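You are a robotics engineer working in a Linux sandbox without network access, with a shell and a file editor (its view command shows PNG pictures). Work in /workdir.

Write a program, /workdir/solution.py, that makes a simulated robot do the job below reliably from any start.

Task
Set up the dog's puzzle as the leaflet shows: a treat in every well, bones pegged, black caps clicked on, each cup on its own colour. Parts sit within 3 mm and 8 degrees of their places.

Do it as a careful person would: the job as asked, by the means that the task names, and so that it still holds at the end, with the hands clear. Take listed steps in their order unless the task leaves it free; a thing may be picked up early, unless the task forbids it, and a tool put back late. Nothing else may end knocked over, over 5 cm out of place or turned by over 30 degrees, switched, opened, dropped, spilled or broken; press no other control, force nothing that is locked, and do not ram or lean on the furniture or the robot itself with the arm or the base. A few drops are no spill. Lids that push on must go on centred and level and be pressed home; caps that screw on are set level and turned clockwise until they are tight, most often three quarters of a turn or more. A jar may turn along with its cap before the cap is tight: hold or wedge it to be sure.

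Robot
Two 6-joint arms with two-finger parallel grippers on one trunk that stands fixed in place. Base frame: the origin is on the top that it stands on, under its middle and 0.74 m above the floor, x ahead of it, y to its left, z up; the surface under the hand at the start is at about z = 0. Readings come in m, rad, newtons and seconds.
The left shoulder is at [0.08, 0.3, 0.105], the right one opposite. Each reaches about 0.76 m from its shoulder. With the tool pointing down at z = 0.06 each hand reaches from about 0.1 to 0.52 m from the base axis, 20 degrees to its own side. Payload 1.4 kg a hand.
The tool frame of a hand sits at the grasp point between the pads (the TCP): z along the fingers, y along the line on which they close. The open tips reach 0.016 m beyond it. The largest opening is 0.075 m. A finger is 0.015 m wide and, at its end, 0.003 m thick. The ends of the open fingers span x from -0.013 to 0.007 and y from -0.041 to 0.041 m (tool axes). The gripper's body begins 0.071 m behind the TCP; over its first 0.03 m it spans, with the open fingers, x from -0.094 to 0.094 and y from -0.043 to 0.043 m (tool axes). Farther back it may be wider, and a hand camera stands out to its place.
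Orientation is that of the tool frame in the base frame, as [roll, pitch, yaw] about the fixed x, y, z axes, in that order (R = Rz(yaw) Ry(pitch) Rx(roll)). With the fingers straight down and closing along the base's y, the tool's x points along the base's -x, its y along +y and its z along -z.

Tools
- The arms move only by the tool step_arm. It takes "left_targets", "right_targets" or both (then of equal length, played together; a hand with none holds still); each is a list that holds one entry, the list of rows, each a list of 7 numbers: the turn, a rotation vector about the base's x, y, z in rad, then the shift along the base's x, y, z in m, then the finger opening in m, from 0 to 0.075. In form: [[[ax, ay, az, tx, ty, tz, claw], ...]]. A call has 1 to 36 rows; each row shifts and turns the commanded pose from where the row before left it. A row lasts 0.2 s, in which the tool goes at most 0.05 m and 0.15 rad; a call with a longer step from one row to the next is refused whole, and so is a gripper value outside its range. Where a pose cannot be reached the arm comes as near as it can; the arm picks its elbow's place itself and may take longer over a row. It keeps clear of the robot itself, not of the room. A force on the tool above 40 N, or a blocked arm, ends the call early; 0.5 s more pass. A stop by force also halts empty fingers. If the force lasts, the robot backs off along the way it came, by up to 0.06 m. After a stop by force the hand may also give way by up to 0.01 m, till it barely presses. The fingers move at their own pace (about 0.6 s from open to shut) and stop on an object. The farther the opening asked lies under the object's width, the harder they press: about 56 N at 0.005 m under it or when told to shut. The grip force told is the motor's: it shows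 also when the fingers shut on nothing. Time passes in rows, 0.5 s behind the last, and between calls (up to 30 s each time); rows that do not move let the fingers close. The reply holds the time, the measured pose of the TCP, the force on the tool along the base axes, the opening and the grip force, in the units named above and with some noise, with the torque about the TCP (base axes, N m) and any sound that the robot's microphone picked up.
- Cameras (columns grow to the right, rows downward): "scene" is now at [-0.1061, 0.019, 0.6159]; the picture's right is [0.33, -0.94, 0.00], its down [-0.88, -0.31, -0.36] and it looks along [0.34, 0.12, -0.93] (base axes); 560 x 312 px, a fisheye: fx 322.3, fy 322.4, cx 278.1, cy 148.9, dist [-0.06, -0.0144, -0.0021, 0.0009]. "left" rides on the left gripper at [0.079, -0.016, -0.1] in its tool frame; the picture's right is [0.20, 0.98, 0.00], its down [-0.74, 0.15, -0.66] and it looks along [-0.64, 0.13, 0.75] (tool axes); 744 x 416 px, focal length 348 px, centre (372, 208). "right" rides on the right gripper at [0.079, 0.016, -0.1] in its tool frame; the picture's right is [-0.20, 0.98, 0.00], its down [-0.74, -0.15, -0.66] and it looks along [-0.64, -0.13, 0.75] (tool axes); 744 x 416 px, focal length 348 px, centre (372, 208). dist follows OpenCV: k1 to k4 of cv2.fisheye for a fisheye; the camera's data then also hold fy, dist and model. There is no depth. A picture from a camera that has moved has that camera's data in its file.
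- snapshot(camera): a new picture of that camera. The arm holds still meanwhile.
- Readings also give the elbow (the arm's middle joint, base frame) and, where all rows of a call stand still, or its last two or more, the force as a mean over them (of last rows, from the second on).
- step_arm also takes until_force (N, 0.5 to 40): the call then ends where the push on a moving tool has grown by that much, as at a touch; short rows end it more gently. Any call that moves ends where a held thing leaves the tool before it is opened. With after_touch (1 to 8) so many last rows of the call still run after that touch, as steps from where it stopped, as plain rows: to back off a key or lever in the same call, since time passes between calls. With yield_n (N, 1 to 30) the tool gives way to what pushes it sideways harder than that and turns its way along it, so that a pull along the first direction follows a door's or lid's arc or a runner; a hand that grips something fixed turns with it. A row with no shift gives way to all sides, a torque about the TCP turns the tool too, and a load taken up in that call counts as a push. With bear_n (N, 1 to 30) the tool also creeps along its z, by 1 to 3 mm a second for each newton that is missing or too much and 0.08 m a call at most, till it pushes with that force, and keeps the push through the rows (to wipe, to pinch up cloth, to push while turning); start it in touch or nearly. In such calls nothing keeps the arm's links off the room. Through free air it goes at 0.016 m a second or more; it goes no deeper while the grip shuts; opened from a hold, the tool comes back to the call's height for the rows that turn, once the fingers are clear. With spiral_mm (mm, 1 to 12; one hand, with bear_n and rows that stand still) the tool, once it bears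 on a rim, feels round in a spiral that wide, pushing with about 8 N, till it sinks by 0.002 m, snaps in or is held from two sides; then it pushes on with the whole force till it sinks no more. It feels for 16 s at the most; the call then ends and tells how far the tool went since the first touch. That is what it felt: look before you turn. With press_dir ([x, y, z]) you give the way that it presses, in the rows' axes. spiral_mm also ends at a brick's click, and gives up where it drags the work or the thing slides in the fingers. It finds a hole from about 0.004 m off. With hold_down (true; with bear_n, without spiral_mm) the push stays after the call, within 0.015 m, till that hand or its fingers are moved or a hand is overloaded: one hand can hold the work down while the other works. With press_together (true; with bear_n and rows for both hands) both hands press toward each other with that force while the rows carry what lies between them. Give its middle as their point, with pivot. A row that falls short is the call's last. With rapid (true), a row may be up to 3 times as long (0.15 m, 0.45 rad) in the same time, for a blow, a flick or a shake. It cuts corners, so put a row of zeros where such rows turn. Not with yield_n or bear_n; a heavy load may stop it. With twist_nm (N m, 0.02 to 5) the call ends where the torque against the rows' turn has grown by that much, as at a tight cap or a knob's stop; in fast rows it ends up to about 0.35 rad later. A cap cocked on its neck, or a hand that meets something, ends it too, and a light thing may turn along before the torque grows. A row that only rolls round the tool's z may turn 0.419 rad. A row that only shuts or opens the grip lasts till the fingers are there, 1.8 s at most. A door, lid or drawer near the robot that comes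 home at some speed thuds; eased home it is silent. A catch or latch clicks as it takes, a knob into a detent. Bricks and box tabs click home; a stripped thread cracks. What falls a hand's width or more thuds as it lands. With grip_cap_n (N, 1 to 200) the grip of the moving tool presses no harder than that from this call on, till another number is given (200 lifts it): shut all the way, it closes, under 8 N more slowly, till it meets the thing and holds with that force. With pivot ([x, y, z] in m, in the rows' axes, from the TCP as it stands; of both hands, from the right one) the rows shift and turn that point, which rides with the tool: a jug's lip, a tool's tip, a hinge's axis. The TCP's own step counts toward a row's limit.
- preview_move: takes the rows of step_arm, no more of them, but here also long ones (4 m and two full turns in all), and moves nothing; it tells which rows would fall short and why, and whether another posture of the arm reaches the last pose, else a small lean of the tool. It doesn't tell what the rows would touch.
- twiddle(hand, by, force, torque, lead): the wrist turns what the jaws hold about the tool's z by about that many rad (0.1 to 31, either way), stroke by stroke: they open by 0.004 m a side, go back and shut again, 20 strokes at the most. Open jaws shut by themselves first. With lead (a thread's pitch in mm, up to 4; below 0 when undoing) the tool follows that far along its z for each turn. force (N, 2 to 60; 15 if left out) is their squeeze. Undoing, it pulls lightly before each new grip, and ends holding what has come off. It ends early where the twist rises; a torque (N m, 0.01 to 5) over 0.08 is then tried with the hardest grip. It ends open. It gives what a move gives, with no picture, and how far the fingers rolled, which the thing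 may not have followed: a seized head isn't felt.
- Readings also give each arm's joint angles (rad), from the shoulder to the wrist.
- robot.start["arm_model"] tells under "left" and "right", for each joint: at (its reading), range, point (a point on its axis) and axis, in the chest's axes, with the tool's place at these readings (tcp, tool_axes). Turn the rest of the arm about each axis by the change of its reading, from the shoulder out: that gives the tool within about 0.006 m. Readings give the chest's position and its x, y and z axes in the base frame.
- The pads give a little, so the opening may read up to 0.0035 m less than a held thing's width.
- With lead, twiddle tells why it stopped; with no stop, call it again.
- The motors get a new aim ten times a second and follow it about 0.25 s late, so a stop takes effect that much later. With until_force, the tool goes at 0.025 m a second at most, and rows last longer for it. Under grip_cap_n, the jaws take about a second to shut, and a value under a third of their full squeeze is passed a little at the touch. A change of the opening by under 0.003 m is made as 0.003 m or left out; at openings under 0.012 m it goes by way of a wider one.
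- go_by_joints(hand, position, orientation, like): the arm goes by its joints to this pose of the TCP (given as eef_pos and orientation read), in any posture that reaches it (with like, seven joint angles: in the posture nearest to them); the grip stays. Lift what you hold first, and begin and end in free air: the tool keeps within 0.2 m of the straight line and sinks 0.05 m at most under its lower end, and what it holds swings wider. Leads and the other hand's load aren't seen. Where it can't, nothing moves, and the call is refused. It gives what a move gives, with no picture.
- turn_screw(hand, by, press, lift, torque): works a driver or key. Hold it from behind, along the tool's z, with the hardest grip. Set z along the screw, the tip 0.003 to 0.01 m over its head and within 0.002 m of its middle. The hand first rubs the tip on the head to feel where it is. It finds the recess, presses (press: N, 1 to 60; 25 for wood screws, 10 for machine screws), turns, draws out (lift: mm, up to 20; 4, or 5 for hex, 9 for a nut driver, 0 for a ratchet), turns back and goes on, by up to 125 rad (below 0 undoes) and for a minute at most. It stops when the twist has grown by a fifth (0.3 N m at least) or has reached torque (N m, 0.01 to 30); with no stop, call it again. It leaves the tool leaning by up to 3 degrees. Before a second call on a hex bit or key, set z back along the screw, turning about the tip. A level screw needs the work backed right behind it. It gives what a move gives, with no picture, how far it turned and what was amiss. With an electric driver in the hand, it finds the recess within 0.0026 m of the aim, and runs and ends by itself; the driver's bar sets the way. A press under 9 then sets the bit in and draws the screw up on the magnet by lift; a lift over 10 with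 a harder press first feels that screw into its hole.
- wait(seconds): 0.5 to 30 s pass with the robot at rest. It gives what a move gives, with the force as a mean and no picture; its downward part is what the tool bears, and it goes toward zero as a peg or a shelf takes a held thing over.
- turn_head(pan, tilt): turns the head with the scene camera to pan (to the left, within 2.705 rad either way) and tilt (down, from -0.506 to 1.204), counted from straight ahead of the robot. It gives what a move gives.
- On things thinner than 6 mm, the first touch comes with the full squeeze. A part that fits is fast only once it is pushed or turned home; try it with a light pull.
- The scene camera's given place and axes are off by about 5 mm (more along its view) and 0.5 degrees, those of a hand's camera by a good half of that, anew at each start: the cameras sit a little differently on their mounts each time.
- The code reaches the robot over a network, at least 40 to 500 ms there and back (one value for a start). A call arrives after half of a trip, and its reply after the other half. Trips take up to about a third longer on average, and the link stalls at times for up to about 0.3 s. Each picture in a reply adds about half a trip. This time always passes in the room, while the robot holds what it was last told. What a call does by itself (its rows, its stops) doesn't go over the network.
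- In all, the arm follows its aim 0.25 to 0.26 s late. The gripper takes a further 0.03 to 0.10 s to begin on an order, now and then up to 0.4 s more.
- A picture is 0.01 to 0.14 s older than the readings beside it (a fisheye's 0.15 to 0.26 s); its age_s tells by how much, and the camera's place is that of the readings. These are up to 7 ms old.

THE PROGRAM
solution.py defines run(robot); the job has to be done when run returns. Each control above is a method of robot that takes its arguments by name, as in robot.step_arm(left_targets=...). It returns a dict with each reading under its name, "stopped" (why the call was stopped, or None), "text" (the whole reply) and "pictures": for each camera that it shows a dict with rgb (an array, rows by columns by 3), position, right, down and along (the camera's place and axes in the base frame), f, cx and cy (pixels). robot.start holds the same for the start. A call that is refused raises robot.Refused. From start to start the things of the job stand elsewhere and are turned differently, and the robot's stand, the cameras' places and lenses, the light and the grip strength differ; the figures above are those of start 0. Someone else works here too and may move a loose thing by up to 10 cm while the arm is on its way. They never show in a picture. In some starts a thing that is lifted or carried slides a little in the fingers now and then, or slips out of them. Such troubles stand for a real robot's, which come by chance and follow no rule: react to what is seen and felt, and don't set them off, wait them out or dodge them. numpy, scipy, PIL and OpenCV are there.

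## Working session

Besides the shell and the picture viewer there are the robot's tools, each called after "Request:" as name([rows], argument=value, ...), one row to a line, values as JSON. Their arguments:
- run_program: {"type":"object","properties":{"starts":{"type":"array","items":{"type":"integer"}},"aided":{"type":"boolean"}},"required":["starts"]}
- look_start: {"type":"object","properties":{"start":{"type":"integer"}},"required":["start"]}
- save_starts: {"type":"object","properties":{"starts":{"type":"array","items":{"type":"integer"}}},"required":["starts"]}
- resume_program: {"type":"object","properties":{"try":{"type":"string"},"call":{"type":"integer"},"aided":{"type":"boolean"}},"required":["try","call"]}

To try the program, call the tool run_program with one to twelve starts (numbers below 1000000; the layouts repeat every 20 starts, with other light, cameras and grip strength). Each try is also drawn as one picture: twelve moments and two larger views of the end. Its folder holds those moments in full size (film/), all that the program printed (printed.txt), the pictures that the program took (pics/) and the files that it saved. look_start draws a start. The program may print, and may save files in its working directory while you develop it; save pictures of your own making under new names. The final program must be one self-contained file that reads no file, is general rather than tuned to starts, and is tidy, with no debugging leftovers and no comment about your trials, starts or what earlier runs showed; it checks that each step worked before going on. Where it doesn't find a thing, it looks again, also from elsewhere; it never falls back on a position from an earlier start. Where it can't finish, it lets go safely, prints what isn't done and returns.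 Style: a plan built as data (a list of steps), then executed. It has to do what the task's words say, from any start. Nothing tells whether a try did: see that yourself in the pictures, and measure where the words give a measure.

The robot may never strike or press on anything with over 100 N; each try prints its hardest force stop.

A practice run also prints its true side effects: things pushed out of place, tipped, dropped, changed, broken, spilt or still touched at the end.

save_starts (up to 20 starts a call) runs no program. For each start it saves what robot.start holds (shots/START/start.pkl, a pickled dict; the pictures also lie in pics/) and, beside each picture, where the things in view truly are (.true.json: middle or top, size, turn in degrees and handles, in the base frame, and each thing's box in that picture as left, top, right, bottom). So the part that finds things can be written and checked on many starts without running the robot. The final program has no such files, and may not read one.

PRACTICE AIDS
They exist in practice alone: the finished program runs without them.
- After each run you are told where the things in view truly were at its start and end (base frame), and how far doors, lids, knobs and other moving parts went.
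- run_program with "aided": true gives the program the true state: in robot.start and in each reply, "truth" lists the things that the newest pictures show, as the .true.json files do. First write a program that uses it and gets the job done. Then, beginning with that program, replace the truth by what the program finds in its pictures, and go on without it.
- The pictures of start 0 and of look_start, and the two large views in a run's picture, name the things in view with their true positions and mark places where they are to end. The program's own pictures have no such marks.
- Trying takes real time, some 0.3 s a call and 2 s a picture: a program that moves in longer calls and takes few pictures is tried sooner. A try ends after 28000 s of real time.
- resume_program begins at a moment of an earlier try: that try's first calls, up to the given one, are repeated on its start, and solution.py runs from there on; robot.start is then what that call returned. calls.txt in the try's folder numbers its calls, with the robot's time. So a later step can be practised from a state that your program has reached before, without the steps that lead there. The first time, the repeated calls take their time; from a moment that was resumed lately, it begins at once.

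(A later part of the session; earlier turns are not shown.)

```bash
cd /workdir; cat src/d_survey.py
```

```text
# ------------------------------------------------------------------------------ looking around

CELL = 0.002
MAP_X, MAP_Y = np.arange(0.66, -0.07, -CELL), np.arange(0.9, -0.9, -CELL)
MAP = np.stack([*np.meshgrid(MAP_X, MAP_Y, indexing="ij"), np.zeros((len(MAP_X), len(MAP_Y)))], -1)
BALL = unit(np.array([p for p in product((-1, 0, 1), repeat=3) if any(p)], float))


def map_point(column, row, height=0.0):
    return np.array([MAP_X[0] - CELL * row, MAP_Y[0] - CELL * column, height])


def map_cell(point):
    """The row and the column of a point."""
    cell = np.round(([MAP_X[0], MAP_Y[0]] - point[:2]) / CELL).astype(int)
    return tuple(np.clip(cell, 0, np.array(MAP.shape[:2]) - 1))


def disc(cells):
    return cv2.getStructuringElement(cv2.MORPH_ELLIPSE, (cells, cells))


def smooth(image, metres):
    return cv2.GaussianBlur(image, (0, 0), metres / CELL)


def opened(mask, cells):
    return cv2.morphologyEx(np.uint8(mask), cv2.MORPH_OPEN, disc(cells)) > 0


def grown(mask, cells):
    return cv2.dilate(np.uint8(mask), disc(cells)) > 0


def blobs(mask):
    """The connected parts of a mask as arrays of (column, row), the largest first."""
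    _, labels = cv2.connectedComponents(np.uint8(mask))
    rows, columns = np.nonzero(labels)
    order = np.argsort(labels[rows, columns], kind="stable")
    cuts = np.flatnonzero(np.diff(labels[rows, columns][order])) + 1
    parts = np.split(np.stack([columns, rows], 1)[order], cuts)
    return sorted((part for part in parts if len(part)), key=len, reverse=True)


def from_above(view, height):
    """The picture laid out on a level plane, and which cells of that map the view shows."""
    pixels = view.project(MAP + Z * height)
    ahead = (MAP + Z * height - view.pose[0]) @ view.pose[1][:, 2] > 0.02
    return sample(view.rgb, pixels), view.shows(pixels, border=1) & ahead


def hide_arm(view, hand, q):
    pose, points, _ = links(hand, q)
    base, shoulder, elbow, wrist, palm, _ = points
    bend = elbow + 0.06 * unit(np.cross(np.cross(wrist - elbow, shoulder - elbow), -(wrist - elbow)))
    for a, b in [(base * [1, 1, 0], shoulder), (shoulder, elbow), (elbow, bend), (bend, wrist), (wrist, palm),
                 (palm, carry(pose, [-0.044, 0, -0.09]))]:
        for part in np.linspace(0, 0.75, 4):
            view.hide(np.vstack([a + (b - a) * t + 0.05 * BALL for t in (part, part + 0.25)]))
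    view.hide(carry(pose, list(product((-0.1, 0.11), (-0.055, 0.055), (-0.13, -0.06)))))
    view.hide(carry(pose, [*product((-0.06, 0.02), (-0.07, 0.07), [-0.06]),
                           *product((-0.02, 0.02), (-0.055, 0.055), [0.03])]))


def level_pose(pose, height):
    return np.append(pose[0][:2], height), about_z(heading(pose[1][:, 0]))


def turned_in_view(view, pose, shift, roll=0.0):
    """The pose at which a thing shows shifted by some pixels, and rolled about the line of sight."""
    sight = pose[0] - view.pose[0]
    target = view.on_plane(view.project(pose[0]) + shift, pose[0][2]) - view.pose[0]
    rotation = swing(sight, target) @ turn(roll * unit(sight))
    return view.pose[0] + rotation @ sight, rotation @ pose[1]


def find_board(view):
    """The board's rough pose and the colours of its rings, or None."""
    rgb, seen = from_above(view, BOARD_TOP)
    hsv = to_hsv(rgb)
    blue = seen & (likeness(hsv, "blue") > 0.5)
    patches = [cv2.minAreaRect(np.float32(cells)) for saturation in (0.25, 0.32, 0.39, 0.46)
               for cells in blobs(opened(blue & (hsv[..., 1] > saturation), 3))[:1]]
    misfits = [norm(np.sort(size) * CELL - 2 * BOARD_HALF) for _, size, _ in patches]
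    if min(misfits, default=np.inf) > 0.06:
        return None
    corners = np.array([map_point(*c, BOARD_TOP) for c in cv2.boxPoints(patches[np.argmin(misfits)])])
    short = min(corners[1] - corners[0], corners[2] - corners[1], key=norm)
    annulus = np.vstack([r * level(np.arange(16) * np.pi / 8) for r in (0.017, 0.022)])
    options = []
    for yaw in (heading(short), heading(-short)):
        pose = corners.mean(0), about_z(yaw)
        hsv = sample(view.hsv, view.project(carry(pose, np.array(RINGS)[:, None] + annulus)))
        match = np.array([likeness(hsv, colour).mean(1) for colour in CUP_COLOURS])
        order = max(permutations(range(4)), key=lambda p: match[p, range(4)].sum())
        options.append((match[order, range(4)].min(), pose, [CUP_COLOURS[i] for i in order]))
    weakest_ring, pose, colours = max(options, key=lambda option: option[0])
    log('weakest ring %.2f' % weakest_ring)  #D
    return (pose, colours) if weakest_ring > 0.1 else None


def fit_board(view, outline, pose, information, span, rolls=(0.0,)):
    """Fits the board, which may show up to span pixels off."""
    options = []
    for roll in rolls:
        shifts, scores = search_shifts(view, outline, turned_in_view(view, pose, 0, roll), span, max(2.0, span / 24))
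        options.append((scores.max(), turned_in_view(view, pose, shifts[scores.argmax()], roll)))
    start = max(options, key=lambda option: option[0])[1]
    reaches = (12, 8, 5, 3, 2, 2) if view.fisheye is None else (4, 3, 2, 2)
    return fit_outline([view], outline, start, information, reaches, prior=pose)


def white_balance(views, board):
    """The gains by which a camera shows the mat beside the board in its own grey."""
    beside = np.array(list(product(np.arange(-0.08, 0.12, 0.01), np.arange(-0.3, 0.3, 0.01), [MAT_TOP - BOARD_TOP])))
    beside = carry(board, beside[np.abs(beside[:, 1]) > BOARD_HALF[1] + 0.03])
    rgb = np.vstack([sample(view.rgb, view.project(beside))[view.shows(view.project(beside))] for view in views])
    rgb = rgb[rgb.min(1) > 0.65 * rgb.max(1)]
    return np.clip(MAT_GREY / np.median(rgb / rgb[:, 1:2], 0), 0.85, 1.18) if len(rgb) > 50 else 1.0


def filled(cells):
    """The mask of the hull of some map cells."""
    return cv2.fillConvexPoly(np.zeros(MAP.shape[:2], np.uint8), cv2.convexHull(np.int32(cells)), 1) > 0


def within(box, points, margin=0.0):
    """Which points lie over a box (pose, half sizes)."""
    return (np.abs(carry(inverse(box[0]), points))[..., :2] < box[1][:2] + margin).all(-1)


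def board_box(board):
    return shifted(board, -Z * BOARD_TOP / 2), np.append(BOARD_HALF, BOARD_TOP / 2)


class Table:
    """What stays on the table: the mat, the leaflet and other clutter, read from head camera views."""
    CLUTTER_HEIGHT, LEAFLET_LEAN = 0.1, 0.38

    def __init__(self, views, board):
        rgb, seen = from_above(views[0], MAT_TOP / 2)
        for view in views[1:]:
            other, also = from_above(view, MAT_TOP / 2)
            rgb, seen = np.where(seen[..., None], rgb, other), seen | also
        hsv = to_hsv(smooth(rgb, 0.002))
        wood, grey, white = (seen & (likeness(hsv, colour) > 0.5) for colour in ("wood", "neutral", "white"))
        self.top = filled(np.vstack([b for b in blobs(opened(wood, 9)) if len(b) > 6000]))
        trunk = TRUNK.distances(MAP.reshape(-1, 3) + Z * 0.03, floor=-1)
        self.trunk = trunk.reshape(seen.shape) < 0.007
        self.mat = self.fit_mat(smooth(np.float32(wood) - grey, 0.002), board)
        logs = np.log(smooth(rgb, 0.002) + 12)
        grain = np.abs(logs - smooth(logs, 0.008))
        tint = np.abs((logs - smooth(logs, 0.008)) @ [1, -1, 0])
        odd = (np.abs((hsv[..., 0] - np.median(hsv[wood, 0]) + 180) % 360 - 180) > 7.5) | (hsv[..., 1] < 0.16)
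        odd |= (grain[..., 1] > 0.13) | (smooth(tint, 0.003) > 0.035)
        odd &= seen & ~within(self.mat, MAP, 0.004) & ~grown(self.trunk, 15)
        free = views[0].seen_from(views[0].pose)
        for kind, pose, score in spot_large_parts(free, self.top, self.mat, CUPS.values(), False):
            if score > (0.6 if kind.shape.colour == "yellow" else 0.45):
                free.hide(carry(pose, kind.shape.corners), margin=2)
        odd &= from_above(free, MAT_TOP / 2)[1] | ~from_above(views[0], MAT_TOP / 2)[1]
        self.boxes, self.columns, self.clutter = [], [], np.zeros_like(seen)
        for cells in blobs(binary_fill_holes(opened(smooth(np.float32(odd), 0.007) > 0.5, 19))):
            if len(cells) * CELL**2 > 0.005:
                mask = np.zeros_like(seen)
                mask[cells[:, 1], cells[:, 0]] = True
                self.clutter |= mask
                abreast = within(self.mat, MAP * Y + X * self.mat[0][0][0])
                paper = MAP[opened(mask & white & odd & abreast, 3)] + Z * MAT_TOP / 2
                if len(paper) < len(cells) / 2 or not self.add_leaflet(paper, views[0].pose[0]):
                    self.add_heap(mask)

    @staticmethod
    def fit_mat(woodiness, board):
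        """The rectangle round the board along whose sides most grey gives way to wood."""
        slopes = -np.dstack([*np.gradient(woodiness), 0 * woodiness]) @ board[1]
        border = norm(slopes) > 0.1
        local, slopes, options = carry(inverse(board), MAP[border]), slopes[border], []
        for yaw in np.arange(-0.3, 0.3, 0.004):
            sides, votes = [], 0
            for axis, sign in product((0, 1), (-1, 1)):
                outward = sign * about_z(yaw)[:, axis]
                bounds = np.arange(BOARD_HALF[axis], 0.55, CELL)
                counts, _ = np.histogram(local @ outward, bounds, weights=slopes @ outward)
                counts = np.convolve(counts, [1, 2, 2, 2, 1], "same")
                sides.append(sign * (bounds[counts.argmax()] + CELL / 2))
                votes += counts.max()
            options.append((votes, yaw, np.reshape(sides, (2, 2))))
        _, yaw, sides = max(options, key=lambda option: option[0])
        axes = board[1] @ about_z(yaw)
        return (board[0] * [1, 1, 0] + axes[:, :2] @ sides.mean(1), axes), np.append(np.ptp(sides, axis=1) / 2, MAT_TOP)

    def add_leaflet(self, points, eye):
        """Takes a wide white patch behind the mat for the leaflet, which leans back. Tells whether it did."""
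        near = np.percentile(carry(inverse(self.mat[0]), points)[:, 0], 1)
        foot = chain(self.mat[0], (X * near, about_y(self.LEAFLET_LEAN)))
        points, eye = carry(inverse(foot), points), carry(inverse(foot), eye)
        across = (eye + (points - eye) * eye[0] / (eye[0] - points[:, :1]))[:, 1]
        left, right = np.percentile(across, [0.3, 99.7])
        if near < 0.1 or right - left < 0.2:
            return False
        half = np.array([0.08, (right - left) / 2 + 0.004, 0.3])
        self.boxes.append(((carry(foot, [half[0] - 0.003, (left + right) / 2, 0.9 * half[2]]), foot[1]), half))
        return True

    def add_heap(self, mask):
        """Something of unknown shape, taken to be highest in its middle. Its fringe may be just shadow."""
        depth = cv2.distanceTransform(np.uint8(mask), cv2.DIST_L2, 3)[::8, ::8] * CELL
        for point, inward in zip(MAP[::8, ::8][depth > 0.005], depth[depth > 0.005]):
            self.columns.append([*point[:2], 0.011, min(0.025 + 2.2 * inward, self.CLUTTER_HEIGHT), inward > 0.025])

    def heights(self, point, board, margin=0.0):
        """The heights of the surfaces that may lie under a point known to within the margin."""
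        found = []
        for box, height in ((board_box(board), BOARD_TOP), (self.mat, MAT_TOP)):
            if within(box, point, margin):
                found.append(height)
            if within(box, point, -margin):
                return found
        return found + [0.0]


def standing_out(channel, size, radius, spare=1):
    """By how much each spot of a map exceeds its surroundings all round, but for some spare directions."""
    steps = np.round(level(np.arange(12) * np.pi / 6)[:, :2] * radius / CELL).astype(int)
    around = np.array([np.roll(blurred, step, (0, 1)) for blurred in [smooth(channel, 0.003)] for step in steps])
    return np.maximum(smooth(channel, size) - np.sort(around, axis=0)[-1 - spare], 0)


def spot_small_parts(view, allowed):
    """Treats by their red core or pale body, caps as dark spots, pegs as orange ones: (kind, point, score)."""
    rgb, seen = from_above(view, 0.024)
    red, green, blue = np.log(np.moveaxis(rgb, -1, 0) + 12)
    middle, wide = to_hsv(smooth(rgb, 0.003)), to_hsv(smooth(rgb, 0.006))
    pale = np.minimum(green, green - 2 * (0.4 - red + blue))
    core = standing_out(red - green, 0.002, 0.01) * likeness(wide, "warm")
    body = standing_out(pale, 0.005, 0.023) * likeness(wide, "warm")
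    orange = standing_out(red - (green + blue) / 2, 0.005, 0.022, 2) * likeness(middle, "orange")
    dark = standing_out(-np.maximum.reduce([red, green, blue]), 0.005, 0.025) * likeness(middle, "black")
    evidence = {TREAT: core / 0.2 + body / 0.5 - np.maximum(orange - 0.3, 0) * 8,
                CAP: dark / 0.5,
                PEG: orange / 0.45}
    for kind, score in evidence.items():
        peaks = (score >= cv2.dilate(score, disc(15))) & (score > 0.12) & allowed & ~grown(~seen, 7)
        for row, column in np.argwhere(peaks):
            yield kind, map_point(column, row, 0.024), np.tanh(score[row, column])


def attitudes(kind, fallen):
    """Ways in which a part may rest on a level surface."""
    if not kind.round:
        return [about_z(a) @ about_y(flip) for a in np.arange(24) * np.pi / 12 for flip in (0, np.pi)[:1 + fallen]]
    sides = [lying(kind, a) for a in np.arange(6 if kind.reversible else 12) * np.pi / 6]
    return [np.eye(3)] + (sides + [about_y(np.pi)][kind.reversible:] if fallen else [])


def seeds(cells, area):
    """The middle of a patch and, if it is larger than one part, points spread over it."""
    found = [cells.mean(0)]
    for _ in range(min(int(1.5 * len(cells) * CELL**2 / area), 8) if len(cells) * CELL**2 > area else 0):
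        far = cells[norm(cells[:, None] - np.array(found)).min(1).argmax()]
        found.append(cells[norm(cells - far) * CELL < 0.8 * np.sqrt(area)].mean(0))
    return [map_point(*seed, MAT_TOP) for seed in found]


def spot_large_parts(view, allowed, mat, kinds, fallen):
    """Cups and bones, by their outline at patches of their colour: (kind, pose, score)."""
    rgb, seen = from_above(view, 0.024)
    hsv = to_hsv(rgb)
    on_mat = hsv[within(mat, MAP) & seen, 2]
    pale = min(1.4 * np.median(on_mat), 0.85) if len(on_mat) > 1000 else 0.55
    for kind in kinds:
        coloured = (likeness(hsv, kind.shape.colour) > 0.5) & (hsv[..., 2] > pale * (kind is BONE))
        for cells in blobs(opened(allowed & seen & binary_fill_holes(coloured), 9))[:5]:
            for centre in seeds(cells, 0.007 if kind is BONE else 0.0035):
                span, options = norm(view.project(centre + 0.026 * X) - view.project(centre)), []
                for axes in attitudes(kind, fallen):
                    pose = resting(kind, centre, axes)
                    shifts, scores = search_shifts(view, kind.shape, pose, span, span / 8)
                    position = view.on_plane(view.project(pose[0]) + shifts[scores.argmax()], pose[0][2])
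                    options.append((kind, (position, axes), scores.max()))
                for _, pose, _ in sorted(options, key=lambda option: -option[2])[:3]:
                    prior = spread(0.01, 0.01, 0.001, 0.01, 0.01, 0.2)
                    pose = fit_outline([view], kind.shape, pose, prior, (4, 3, 2)).pose
                    options.append((kind, pose, search_shifts(view, kind.shape, pose, 0)[1][0]))
                yield max(options, key=lambda option: option[2])


def overlap(a, b):
    """Whether two parts are too near each other to be both there."""
    return norm((a.pose[0] - b.pose[0])[:2]) < 0.4 * (a.kind.width + b.kind.width) + 0.024 * (a.kind is b.kind is BONE)


def spot_parts(view, kinds, table, board, seated, untouched):
    """Everything in a view that may be a loose part. Once parts have been handled, they may have fallen anywhere."""
    allowed = ~grown(~table.top, 25) & ~table.trunk & grown(~table.clutter, 19) & (from_arms(MAP) < 0.66)
    if untouched:
        allowed &= ~within(board_box(board), MAP, -0.004)
    found = [(kind, (point - Z * 0.004, np.eye(3)), score)
             for kind, point, score in spot_small_parts(view, allowed) if kind in kinds]
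    found += spot_large_parts(view, allowed & ~table.clutter, table.mat,
                              [kind for kind in (BONE, *CUPS.values()) if kind in kinds], not untouched)
    fringe, parts = grown(table.clutter, 9), []
    for kind, pose, score in sorted(found, key=lambda spot: -spot[2]):
        pixel = view.project(pose[0])
        ground = max(table.heights(pose[0], board)[0], MAT_TOP * within(table.mat, pose[0], 0.015))
        part = Part(kind, (view.on_plane(pixel, resting(kind, Z * ground, pose[1])[0][2]), pose[1]), score)
        by_clutter = fringe[map_cell(view.on_plane(pixel, MAT_TOP / 2))]
        if ground == BOARD_TOP and kind in (TREAT, CAP) or by_clutter and kind not in CUPS.values():
            part.score *= 0.4
        on_ring = norm(carry(board, RINGS) - view.on_plane(pixel, BOARD_TOP)).min() < RING_RADIUS
        is_ring = on_ring and kind not in (TREAT, PEG)
        if not is_ring and not any(overlap(part, other) for other in parts if other.kind is kind):
            parts.append(part)
    free = view.seen_from(view.pose)
    for part in seated:
        free.hide(carry(part.pose, part.kind.shape.corners), margin=1)
    parts = [part for part in parts if free.shows(view.project(part.pose[0]), border=1)]
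    for kind in (*CUPS.values(), PEG, BONE, TREAT, CAP):
        missing = KIT[kind] - sum(part.kind is kind for part in seated)
        for part in sorted((part for part in parts if part.kind is kind), key=lambda part: -part.score):
            if not free.shows(view.project(part.pose[0]), border=1):
                part.score *= 0.3
            elif missing <= 0:
                part.score = 0.4 + (part.score - 0.4) * (0.1 if part.score > 0.4 else 1)
            elif part.score > 0.45:
                missing -= 1
                free.hide(carry(part.pose, kind.shape.corners), margin=1)
    return [part for part in parts if part.score > 0.15]


# --------------------------------------------------------------------------------- looking closely

def in_sight(view, points):
    """Which points a hand camera sees well enough to make out a part."""
    return view.shows(view.project(points), border=25) & (norm(points - view.pose[0]) < 0.35)


def refined(view, kind, pose, loose=0.0):
    """Fits a resting part; a loose one may lie higher or lower, and lean more."""
    lean = 0.03 + 0.3 * loose
    prior = spread(0.01, 0.01, 0.001 + 0.004 * loose, lean, lean, 0.2)
    fit = fit_outline([view], kind.shape, pose, prior, (5, 3, 2, 2))
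    part = Part(kind, (fit.pose[0], axes_along(fit.pose[1][:, 2]) if kind.round else fit.pose[1]))
    shown = fit.count / len(kind.shape(carry(inverse(fit.pose), view.pose[0])))
    part.score = fit.score * min(1, shown / 0.7)
    if kind in (TREAT, CAP):
        part.score += face_evidence(view, part) * min(1, part.score / 0.3)
    return part


def face_evidence(view, part):
    """What the colour of a treat or a cap, and the end of it that shows, add to the score of its fit.

    That end is evenly lit, and has a dark core or bore unless it is a cap's top.
    """
    def colour(pixels):
        return to_hsv(np.median(sample(view.rgb, pixels[None])[0], 0))

    around, middle = level(np.arange(24) * np.pi / 12), view.project(part.pose[0])
    size = 0.011 * view.focal[0] / norm(part.pose[0] - view.pose[0])
    body, ground = (np.vstack([middle + around[:, :2] * size * scale for scale in scales])
                    for scales in ([0.7], [1.7, 2.2]))
    wood = likeness(sample(view.hsv, ground[None])[0], "wood") > 0.5
    body, ground = colour(body), colour(ground[wood] if part.kind is TREAT and wood.mean() > 0.15 else ground)
    own = COLOUR_INDEX["black" if part.kind is CAP else "biscuit"]
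    facing = unit(carry(inverse(part.pose), view.pose[0]))[2]
    radii = np.array([0.0025, 0.0055, 0.0078])[:, None, None]
    rings = view.project(carry(part.pose, radii * around + Z * np.sign(facing) * part.kind.half))
    shade = np.log(sample(view.rgb, rings)[..., 1] + 6)
    shows = np.clip((abs(facing) - 0.15) / 0.25, 0, 1)
    end = np.clip((np.median(shade[2]) - np.median(shade[0]) - 0.25) / 0.2, -1, 1)
    if part.kind is TREAT:
        return 0.3 * (stands_out(body, ground, own, 1.0) - 0.8) + 0.15 * shows * end
    if facing > 0:
        end = np.clip((0.3 - np.ptp(np.percentile(shade, [8, 92]))) / 0.15, -1, 1)
    elif facing < -0.5:
        end = min(end, 4 * stands_out(colour(rings[2]), ground, own, 1.0) - 2.5)
    return 0.3 * (stands_out(body, ground, own, 1.0) - 1) + 0.13 * (shows * end + 0.7 * shows - 0.9)


def measure(view, guess, span, table, board):
    """The best fit of a part that lies within span of the guess, in any way in which it may rest."""
    kind, centre = guess.kind, guess.pose[0]
    pixel, pixels = view.project(centre), span * view.focal[0] / norm(centre - view.pose[0])

    def placed(axes, ground):
        height = resting(kind, Z * ground, axes)[0][2]
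        start = view.on_plane(pixel, height), axes
        shifts, scores = search_shifts(view, kind.shape, start, pixels, max(2.0, pixels / 14))
        return scores.max(), (view.on_plane(pixel + shifts[scores.argmax()], height), axes)

    def fitted(pose, loose):
        part = refined(view, kind, pose, loose)
        lowest = carry(part.pose, kind.shape.corners)[:, 2].min()
        heights = table.heights(part.pose[0], board, 0.008 + kind.width * loose)
        sag = min((height - lowest for height in heights), key=abs)
        part.sag = sag * (abs(sag) < 0.007)
        part.pose = shifted(part.pose, Z * part.sag)
        part.score -= 0.08 * loose + 0.15 * (abs(sag) > 0.004)
        if guess.doubt < 0.006 and not kind.reversible:
            part.score += 0.03 * part.pose[1][:, 2] @ guess.pose[1][:, 2]
        return part

    def best_of(ways, count, loose):
        options = sorted((placed(axes, ground) for axes, ground in ways), key=lambda option: -option[0])
        return [fitted(pose, loose) for _, pose in options[:count]]

    grounds = table.heights(centre, board, span + kind.width / 2)
    parts = best_of(product(attitudes(kind, True), grounds), 9, 0.0)
    if guess.doubt < 0.004:
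        as_guessed = guess.pose[1], carry(guess.pose, kind.shape.corners)[:, 2].min()
        parts += best_of([as_guessed], 1, float(guess.tilt > 0.1))
    if len(grounds) > 1 or grounds[0] == BOARD_TOP:
        base = np.eye(3) if kind.round else max(parts, key=lambda part: part.score).pose[1]
        leans = (0.25, 0.45, 0.65) if kind.round else (0.12, 0.25)
        leaning = [turn(level(a) * lean) @ base for a in np.arange(8) * np.pi / 4 for lean in leans]
        parts += best_of(product(leaning, grounds), 9, 1.0)
    log('   options', *['%.2f t%d z%d' % (p.score, np.degrees(p.tilt), p.pose[0][2] * 1000) for p in parts])  #D
    return max(parts, key=lambda part: part.score)


def well_is_filled(view, seat, rim):
    """Whether a well shows the warm colour of a treat's top, which may lie in deep shade."""
    top = np.vstack([r * level(np.arange(16) * np.pi / 8) for r in (0.002, 0.004, 0.006, 0.008)]) + Z * TREAT.half
    points = carry(seat, top)
    rays = view.pose[0] - points
    mouth = points + rays * (rim - points[:, 2:]) / rays[:, 2:]
    pixels = view.project(points[norm((mouth - seat[0])[:, :2]) < WELL_RADIUS - 0.002])
    pixels = pixels[view.shows(pixels)]
    if len(pixels) < 8:
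        return False
    red, _, blue = sample(view.rgb, pixels).T + 6
    log('   well', len(pixels), np.percentile(red / blue, [10, 25, 50, 90]).round(2).tolist(), int(red.mean()))  #D
    return np.percentile(red / blue, 25) > 1.3


def measure_held(view, mount, part):
    """A held part in the tool's frame. It is taken to have slid or swung only where that fits clearly better."""
    def slid(pitch):
        pose = part.pose[0], about_y(pitch) @ part.pose[1]
        shifts, scores = search_shifts(view, part.kind.shape, pose, 30)
        best = (scores * (1 - norm(shifts) / 150)).argmax()
        return scores[best] * (1 - 0.2 * abs(pitch)), shifted(pose, view.pose[1][:, :2] @ shifts[best] * metres)

    def fitted(pose):
        information = spread(0.002, 0.0005, 0.0015, 0.04, 0.1, 0.06)
        return fit_outline([view], part.kind.shape, pose, information, (6, 4, 3, 2, 2), prior=(part.pose[0], pose[1]))

    view, metres = view.seen_from(mount), norm(part.pose[0] - mount[0]) / view.focal[0]
    near, far = fitted(part.pose), fitted(max(map(slid, (-0.5, -0.25, 0, 0.25, 0.5)), key=lambda option: option[0])[1])
    swung = norm(difference(far.pose, near.pose)[3:])
    fit = far if far.score > near.score + 0.08 + (0.55 if part.kind is CAP else 0.3) * swung else near
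    return Part(part.kind, fit.pose, fit.score)
```

```bash
cd /workdir; cat src/g_job.py | head -360
```

```text
# ------------------------------------------------------------------------------------ the plan

@dataclass(eq=False)
class Step:
    """One part and its seat, which is given in the board's frame."""
    name: str
    kind: Kind
    seat: np.ndarray
    entry: float            # how far above its seat the part meets the board or what is on it
    lean: float             # how far the hand may lean as it puts the part in
    push: float = 0.0       # N to bring it home
    fall: float = 0.0       # how far it sinks by itself when it is let go
    sunk: float = 0.0       # how much of its height is then out of sight
    inward: float = 0.0     # how far toward the arm's base it is aimed, as a push makes the arm give way outward
    bone: object = None     # the step of the bone that it goes on or through
    snapped: bool = False
    placed: bool = False    # whether the part has been let go on its seat
    done: bool = False


def make_plan(ring_colours):
    """The leaflet's steps, in its order."""
    wells = [(well, 0.0) for well in BONE_WELLS[::-1]] + [(ring, COLLAR_HEIGHT) for ring in RINGS[::-1]]
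    treats = [Step(f"treat {i}", TREAT, well - Z * 0.012, entry=0.021 + rim, lean=1.15, fall=0.018 + rim)
              for i, (well, rim) in enumerate(wells, 1)]
    bones = [Step(f"bone {i}", BONE, post + Z * 0.012, entry=POST_HEIGHT, lean=0.55, push=4.0)
             for i, post in enumerate(POSTS, 1)]
    caps = [Step(f"cap {i}", CAP, post + Z * 0.034, entry=0.011, lean=0.45, push=20.0, bone=bone)
            for i, (post, bone) in enumerate(zip(POSTS, bones), 1)]
    pegs = [Step(f"peg {i}", PEG, hole + Z * 0.0075, entry=0.0185, lean=0.8, push=4.0, sunk=0.018, bone=bone)
            for i, (hole, bone) in enumerate(zip(PEG_HOLES, bones), 1)]
    cups = [Step(f"{colour} cup", CUPS[colour], RINGS[ring_colours.index(colour)] + Z * 0.021, entry=COLLAR_HEIGHT,
                 lean=0.55, push=3.0, sunk=0.005, inward=0.0011) for colour in CUP_COLOURS]
    return treats + bones + caps + pegs + cups


# ------------------------------------------------------------------------------------- the job

class Job:
    PARKED = np.array([-2.4, 0.35, 0.95, 1.35, np.pi / 2, 0.0])     # joints: behind the head camera's view
    ACROSS = np.array([0.45, 0.03, 1.45, 1.34, np.pi / 2, 0.0])     # joints: off what a parked arm hides
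    GAZES = ((0.0, 1.05), (0.45, 1.05), (-0.45, 1.05), (0.0, 0.8))  # the head's pan and tilt, till it finds the board
    SURE = 0.4                      # the score of a fit that can be trusted
    ATTEMPTS = 15

    def __init__(self, robot):
        self.robot = robot
        self.arms = [Arm(robot, hand) for hand in SIDE]
        self.board = self.outline = self.table = self.head = None
        self.gains = 1.0            # the head camera's white balance
        self.gazes = cycle(self.GAZES)
        self.plan, self.loose, self.calibrated = [], [], []
        self.refuted = []           # spots where a close look found nothing
        self.in_vain = []           # the camera's place and the point, of looks that found nothing
        self.stuck = []             # parts that the hands couldn't get at
        self.move = None            # the move for which a part was last taken
        self.stale = True           # whether things may have moved since the last survey

    # What is where

    def seat(self, step, board=None):
        return chain(board or self.board, (step.seat, np.eye(3)))

    def seated(self):
        return [Part(step.kind, self.seat(step), doubt=0.0) for step in self.plan if step.done]

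    def room(self, *without):
        """What is in the way, but for the given parts."""
        columns = [[*foot[:2], POST_RADIUS, BOARD_TOP + POST_HEIGHT, True] for foot in carry(self.board, POSTS)]
        columns += [[*foot[:2], COLLAR_RADIUS, BOARD_TOP + COLLAR_HEIGHT, True] for foot in carry(self.board, RINGS)]
        unchecked = [Part(step.kind, self.seat(step), 1.0, 0.0) for step in self.plan if step.placed and not step.done]
        others = [part for part in self.loose + unchecked
                  if part.score > 0.3 and not any(overlap(part, other) for other in without)]
        for part in self.seated() + others:
            columns += part.columns()
        boxes = self.table.boxes + [board_box(self.board)]
        return Room(np.array(columns + self.table.columns), boxes, mat=self.table.mat)

    def likely(self, kind):
        return [part for part in self.loose if part.kind is kind and part.score > self.SURE]

    def head_view(self, posture):
        for arm in sorted(self.arms, key=lambda arm: -arm.q[0]):
            self.park(arm, posture)
        self.robot.wait(seconds=0.5)
        view = View(self.robot.snapshot(camera="scene")["pictures"]["scene"], self.head).balanced(self.gains)
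        for arm in self.arms:
            hide_arm(view, arm.hand, arm.q)
        return view

    def survey(self, thorough=False):
        """Finds the board and the loose parts with the head camera; parts that it may have missed are kept."""
        if self.table is None:
            pan, tilt = next(self.gazes)
            self.robot.turn_head(pan=pan, tilt=tilt)
        views = [self.head_view(posture) for posture in (self.ACROSS, self.PARKED)[not thorough:]][::-1]
        if self.table is None:
            views = self.learn_table(views)
        else:
            self.find_board_again(views[0])
        spots = [part for view in views for part in self.spot(view, KIT)]
        spots += [Part(part.kind, part.pose, min(part.score, 0.45), max(part.doubt, 0.005)) for part in self.loose
                  if part.doubt < 0.006 or not any(view.shows(view.project(part.pose[0]), 12) for view in views)]
        self.loose, self.stale = [], False
        for part in sorted(spots, key=lambda part: -part.score):
            if not any(overlap(part, other) for other in self.loose if other.kind is part.kind):
                self.loose.append(part)
        keep('survey', views[0], self.loose, self)  #D

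    def learn_table(self, views):
        """Finds the board, the mat and the clutter. Gives the views with the camera's pose and colours put right."""
        found = find_board(views[0])
        if found is None:
            raise Trouble("the board is not in view")
        pose, ring_colours = found
        self.outline = board_outline(ring_colours)
        prior = spread(0.02, 0.02, 0.006, 0.009, 0.009, 0.1)
        fit = fit_board(views[0], self.outline, pose, prior, 10, (-0.04, 0, 0.04))
        if fit.score < 0.5:
            raise Trouble("the board is not clearly seen")
        self.board = level_pose(fit.pose, BOARD_TOP)
        self.head = camera_seen(views[0], fit, self.board)[0]
        self.gains = white_balance(views, self.board)
        views = [view.seen_from(self.head).balanced(self.gains) for view in views]
        self.table = Table(views, self.board)
        self.plan = make_plan(ring_colours)
        log('board', self.board[0] * 1000, np.degrees(heading(self.board[1][:, 0])), fit.score, self.gains * 100)  #D
        return views

    def find_board_again(self, view):
        """Follows the board if it has been shifted."""
        view, prior = self.without_parts(view), spread(0.05, 0.05, 0.0005, 0.003, 0.003, 0.2)
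        here = fit_board(view, self.outline, self.board, prior, 4)
        if here.score < self.SURE:
            there = fit_board(view, self.outline, self.board, prior, 64, np.arange(-0.4, 0.41, 0.05))
            here = max(here, there, key=lambda fit: fit.score)
        d = difference(here.pose, self.board); log(' board again %.2f' % here.score, d[:3] * 1000, np.degrees(d[3:]))  #D
        shift = norm(carry(here.pose, POSTS + RINGS) - carry(self.board, POSTS + RINGS)).max()
        if here.score > self.SURE and shift > 0.003:
            self.board = level_pose(here.pose, BOARD_TOP)

    def spot(self, view, kinds):
        """The parts that a view may show; a spot where a close look found nothing counts for less."""
        parts = spot_parts(view, kinds, self.table, self.board, self.seated(), untouched=self.move is None)
        for part in parts:
            part.score *= 0.5 ** sum(overlap(part, other) and part.kind is other.kind for other in self.refuted)
        return parts

    def search(self, kinds):
        """Looks over the table with the hand cameras, doubtful spots first, till no part of these kinds is missing."""
        def missing():
            needed = [step.kind for step in self.plan if not step.done]
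            return [kind for kind in kinds if len(self.likely(kind)) < needed.count(kind)]

        def doubtful(parts):
            known = self.seated() + [part for part in self.loose if part.score > 0.5 or part.doubt < 0.006] + tried
            return sorted((part for part in parts if part.kind in missing() and part.score > 0.2
                           and not any(overlap(part, other) for other in known + self.likely(part.kind))),
                          key=lambda part: -part.score)

        tried, grid = [], MAP[::20, ::20][(self.table.top & ~self.table.trunk & ~self.table.clutter)[::20, ::20]]
        grid = grid[(from_arms(grid) < 0.57) & (grid[:, 0] > 0)]
        grid = grid[np.argsort(norm(grid - self.board[0]))]
        targets = np.vstack([*(part.pose[0] for part in doubtful(self.loose)[:2]), grid])
        while len(targets) and missing():
            target, targets = targets[0], targets[1:]
            with suppress(NoWay):
                view = self.face(target, 0.22).look()
                spots = [part for part in self.spot(view, missing()) + self.loose if in_sight(view, part.pose[0])]
                keep('survey', view, spots, self)  #D
                for _ in range(5):
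                    for spot in doubtful(spots)[:1]:
                        tried.append(spot)
                        part = measure(view, spot, 0.015, self.table, self.board)
                        log('  search', spot.kind.name, '%.2f %.2f' % (spot.score, part.score), part.pose[0] * 1000)  #D
                        if part.score > self.SURE and not any(overlap(part, other) for other in self.likely(part.kind)):
                            part.doubt = 0.005
                            self.loose = [other for other in self.loose if not overlap(part, other)] + [part]
                targets = targets[~in_sight(view, targets)]

    # Getting about

    def travel(self, arm, goal):
        """Takes an arm by a free way to a pose or to joint angles."""
        q = arm.joints(goal) if isinstance(goal, tuple) else goal
        if q is None:
            raise NoWay(f"a pose is out of the {arm.hand} arm's reach")
        arm.sweep(route(arm, q, self.room()))

    def park(self, arm, posture=PARKED):
        if np.abs(posture - arm.q).max() < 0.06:
            return
        if self.table is None:
            arm.sweep([tucked(arm, -arm.q[0]), posture])
        else:
            self.travel(arm, posture)

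    def use(self, arm):
        """Gets the other arm out of the way, and this one calibrated."""
        for other in self.arms:
            if other is not arm:
                self.park(other)
        if arm not in self.calibrated:
            self.calibrate(arm)
            self.calibrated.append(arm)

    def face(self, target, least=0.17):
        """Takes a hand camera to where it sees a point well, and hasn't yet looked in vain. Gives that arm."""
        room, options = self.room(), []
        for arm in self.arms:
            q, eyes, costs = viewpoints(arm, target, least)
            sight = target + unit(eyes - target)[:, None] * np.linspace(0.035, 0.11, 8)[:, None]
            if len(q):
                costs += 0.1 * (room.distances(sight.reshape(-1, 3)).reshape(len(q), -1).min(1) < 0.006)
            for eye, point in self.in_vain:
                costs += 0.1 * (norm(eyes - eye) < 0.08) * (norm(target - point) < 0.03)
            options += zip(costs + 0.2 * norm(target - arm_base(arm.hand)), [arm] * len(q), q)
        options.sort(key=lambda option: option[0])
        for arm, q in islice(((arm, q) for _, arm, q in options if is_roomy(arm, q, room)), 5):
            self.use(arm)
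            arm.opening = FULL_GAP
            with suppress(NoWay):
                self.travel(arm, q)
                return arm
        raise NoWay("no hand camera gets near enough")

    def calibrate(self, arm):
        """Looks at the board from the postures that tell most about the arm."""
        calibration, room, views = arm.calibration, self.room(), []
        postures, _, costs = viewpoints(arm, self.board[0], 0.22)
        best = np.argsort(costs)[:(costs < 0.52).sum()]
        options = [(postures[i], costs[i]) for i in best[::1 + len(best) // 150] if is_roomy(arm, postures[i], room)]

        def gain(option):
            slopes, noise = calibration.slopes(option[0]), calibration.SCATTER * (1 + (option[1] / 0.34) ** 4)
            return np.linalg.slogdet(noise + slopes @ np.linalg.solve(calibration.information, slopes.T))[1] \
                - np.linalg.slogdet(noise)[1]

        for attempt in range(14):
            seen = len(calibration.sightings)
            if seen == 7 or not options:
                break
            option = max(options, key=gain if seen else lambda option: -option[1])
            options = [other for other in options if np.abs(other[0] - option[0]).max() > 0.2]
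            arm.opening = (FULL_GAP, 0.03)[attempt % 2]
            try:
                self.travel(arm, option[0])
            except NoWay:
                continue
            view = arm.look()
            arm.fit_mount(view)
            view.pose = chain(arm.pose, calibration.mount)
            fit = fit_board(self.without_parts(view), self.outline, self.board, spread(*[0.03] * 3, *[0.1] * 3),
                            72 if seen < 2 else 30, np.arange(-0.09, 0.1, 0.03))
            if fit.score > 0.35:
                calibration.sightings.append((arm.q, *camera_seen(view, fit, self.board)))
                calibration.update()
                views.append(view.seen_from(calibration.sightings[-1][1]))
            log(' calib', arm.hand, '%.2f' % fit.score, difference(fit.pose, self.board)[:3] * 1000)  #D
        if len(calibration.sightings) < 4:
            raise Trouble(f"the {arm.hand} camera doesn't make out the board")
        arm.gains = white_balance(views, self.board)
        log(' gains', arm.hand, arm.gains * 100)  #D

    def without_parts(self, view, but=None):
        """The view with the seated parts masked; for a look at one of them, only those that stand higher."""
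        view = view.seen_from(view.pose)
        for step in self.plan:
            if step.done and step is not but and step.kind not in (TREAT, BONE if but else None):
                view.hide(carry(self.seat(step), step.kind.shape.corners), margin=3)
        return view

    # Choosing a move

    def stations(self, part, room):
        flips = (0, np.pi) if part.kind.reversible and part.tilt > 1 else (0,)
        return [Station(GRASPS[part.kind], (part.pose[0], part.pose[1] @ about_x(flip)), room) for flip in flips]

    def goal(self, step, room, grasps=None):
        """The station where the step's part is let go."""
        return Station(grasps or GRASPS[step.kind], shifted(self.seat(step), Z * step.fall), room, step=step)

    def free_spots(self, part, room):
        """Flat places, well apart, with the most room for a part and the hand round it."""
        radius = norm(part.kind.shape.corners[:, :2]).max()
        spots = MAP[::10, ::10][(~grown(~self.table.top | self.table.clutter, 51))[::10, ::10]]
        spots = spots[within(self.table.mat, spots, -radius - 0.02) | ~within(self.table.mat, spots, radius + 0.025)]
        spots[:, 2] = MAT_TOP * within(self.table.mat, spots)
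        spare = np.minimum(*(r.distances(spots + Z * 0.005, floor=-1, reach=0.1) for r in (room, TRUNK))) - radius
        remoteness = 0.3 * np.abs(from_arms(spots) - 0.31) + 0.1 * norm(spots - self.board[0])
        merit = np.minimum(spare, 0.06) - remoteness + spots[:, 2]
        chosen = []
        for i in np.argsort(-merit):
            if spare[i] > 0.022 and spots[i, 0] > 0.08 and all(norm(spots[i] - other) > 0.055 for other in chosen):
                chosen.append(spots[i])
        return chosen[:16]

    def stopovers(self, part, room):
        """Where the part may be left and taken anew. A part that is let go at a slant settles flat."""
        kind, yaws = part.kind, np.arange(8) * np.pi / 4
        if not kind.round:
            ways = [(axes, [axes]) for axes in attitudes(kind, False)]
        else:
            ways = [(np.eye(3), [np.eye(3)] + [about_z(yaw) @ about_y(0.42) for yaw in yaws if kind is not PEG])]
            ways += [(lying(kind, yaw), [lying(kind, yaw) @ about_y(slant) for slant in (0, -0.35, 0.35)])
                     for yaw in yaws]
        for spot, (axes, slanted) in product(self.free_spots(part, room), ways):
            rest = Part(kind, resting(kind, spot, axes))
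            takes = self.stations(rest, room)
            for i, slant in enumerate(slanted):
                leave = Station(GRASPS[kind], resting(kind, spot, slant), room, spot[2], rest.pose)
                risk = 0.3 * (spot[2] == 0) + 0.3 * (i > 0) + 0.3 * rest.tilt + 2 * (kind is PEG)
                toll = 1.5 + norm(spot - part.pose[0]) + risk
                yield from ((leave, take, toll) for take in takes)

    def choose_move(self, part, step, *ignored):
        """The move that seats the part, or else one that leaves it better placed, or None."""
        room = self.room(part, Part(step.kind, self.seat(step)), *ignored)
        sources, goal = self.stations(part, room), self.goal(step, room)
        cost, moves = best_way(self.arms, sources, goal)
        if cost > 3.0:
            cost, moves = min((cost, moves), best_way(self.arms, sources, goal, list(self.stopovers(part, room))),
                              key=lambda way: way[0])
        return moves[0] if moves else None

    def move_aside(self, part, hindered):
        """A move that takes a part out of another's way, or None."""
        room = self.room(part)
        sources = self.stations(part, room)
        goals = [(likeliest_way(self.arms, sources, leave, ())[0] + toll, leave)
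                 for leave, _, toll in self.stopovers(part, room) if norm(leave.pose[0] - hindered.pose[0]) > 0.2]
        for _, goal in sorted(goals, key=lambda option: option[0])[:12]:
            for move in best_way(self.arms, sources, goal)[1]:
                return move
        return None

    def choose_part(self, step):
        """The handiest likely loose part of the step's kind. Looks again, also from elsewhere, if there is none."""
        def cost(part):
            strain = likeliest_way(self.arms, self.stations(part, room), goal, ())[0]
            failures = sum(overlap(part, other) for other in self.stuck)
            return min(strain, 5) + 12 * max(0.75 - part.score, 0) + 6 * failures

        if not self.likely(step.kind):
            self.survey(thorough=True)
        if not self.likely(step.kind):
            self.search([step.kind])
        if not self.likely(step.kind):
            raise Trouble(f"no {step.kind.name} is to be seen")
        room = self.room()
        goal = self.goal(step, room)
        return min(self.likely(step.kind), key=cost)

    # Handling parts

    def inspect(self, arm, part):
        """Updates a part from a close look; where that leaves doubt, from a second one."""
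        for second in (False, True):
```

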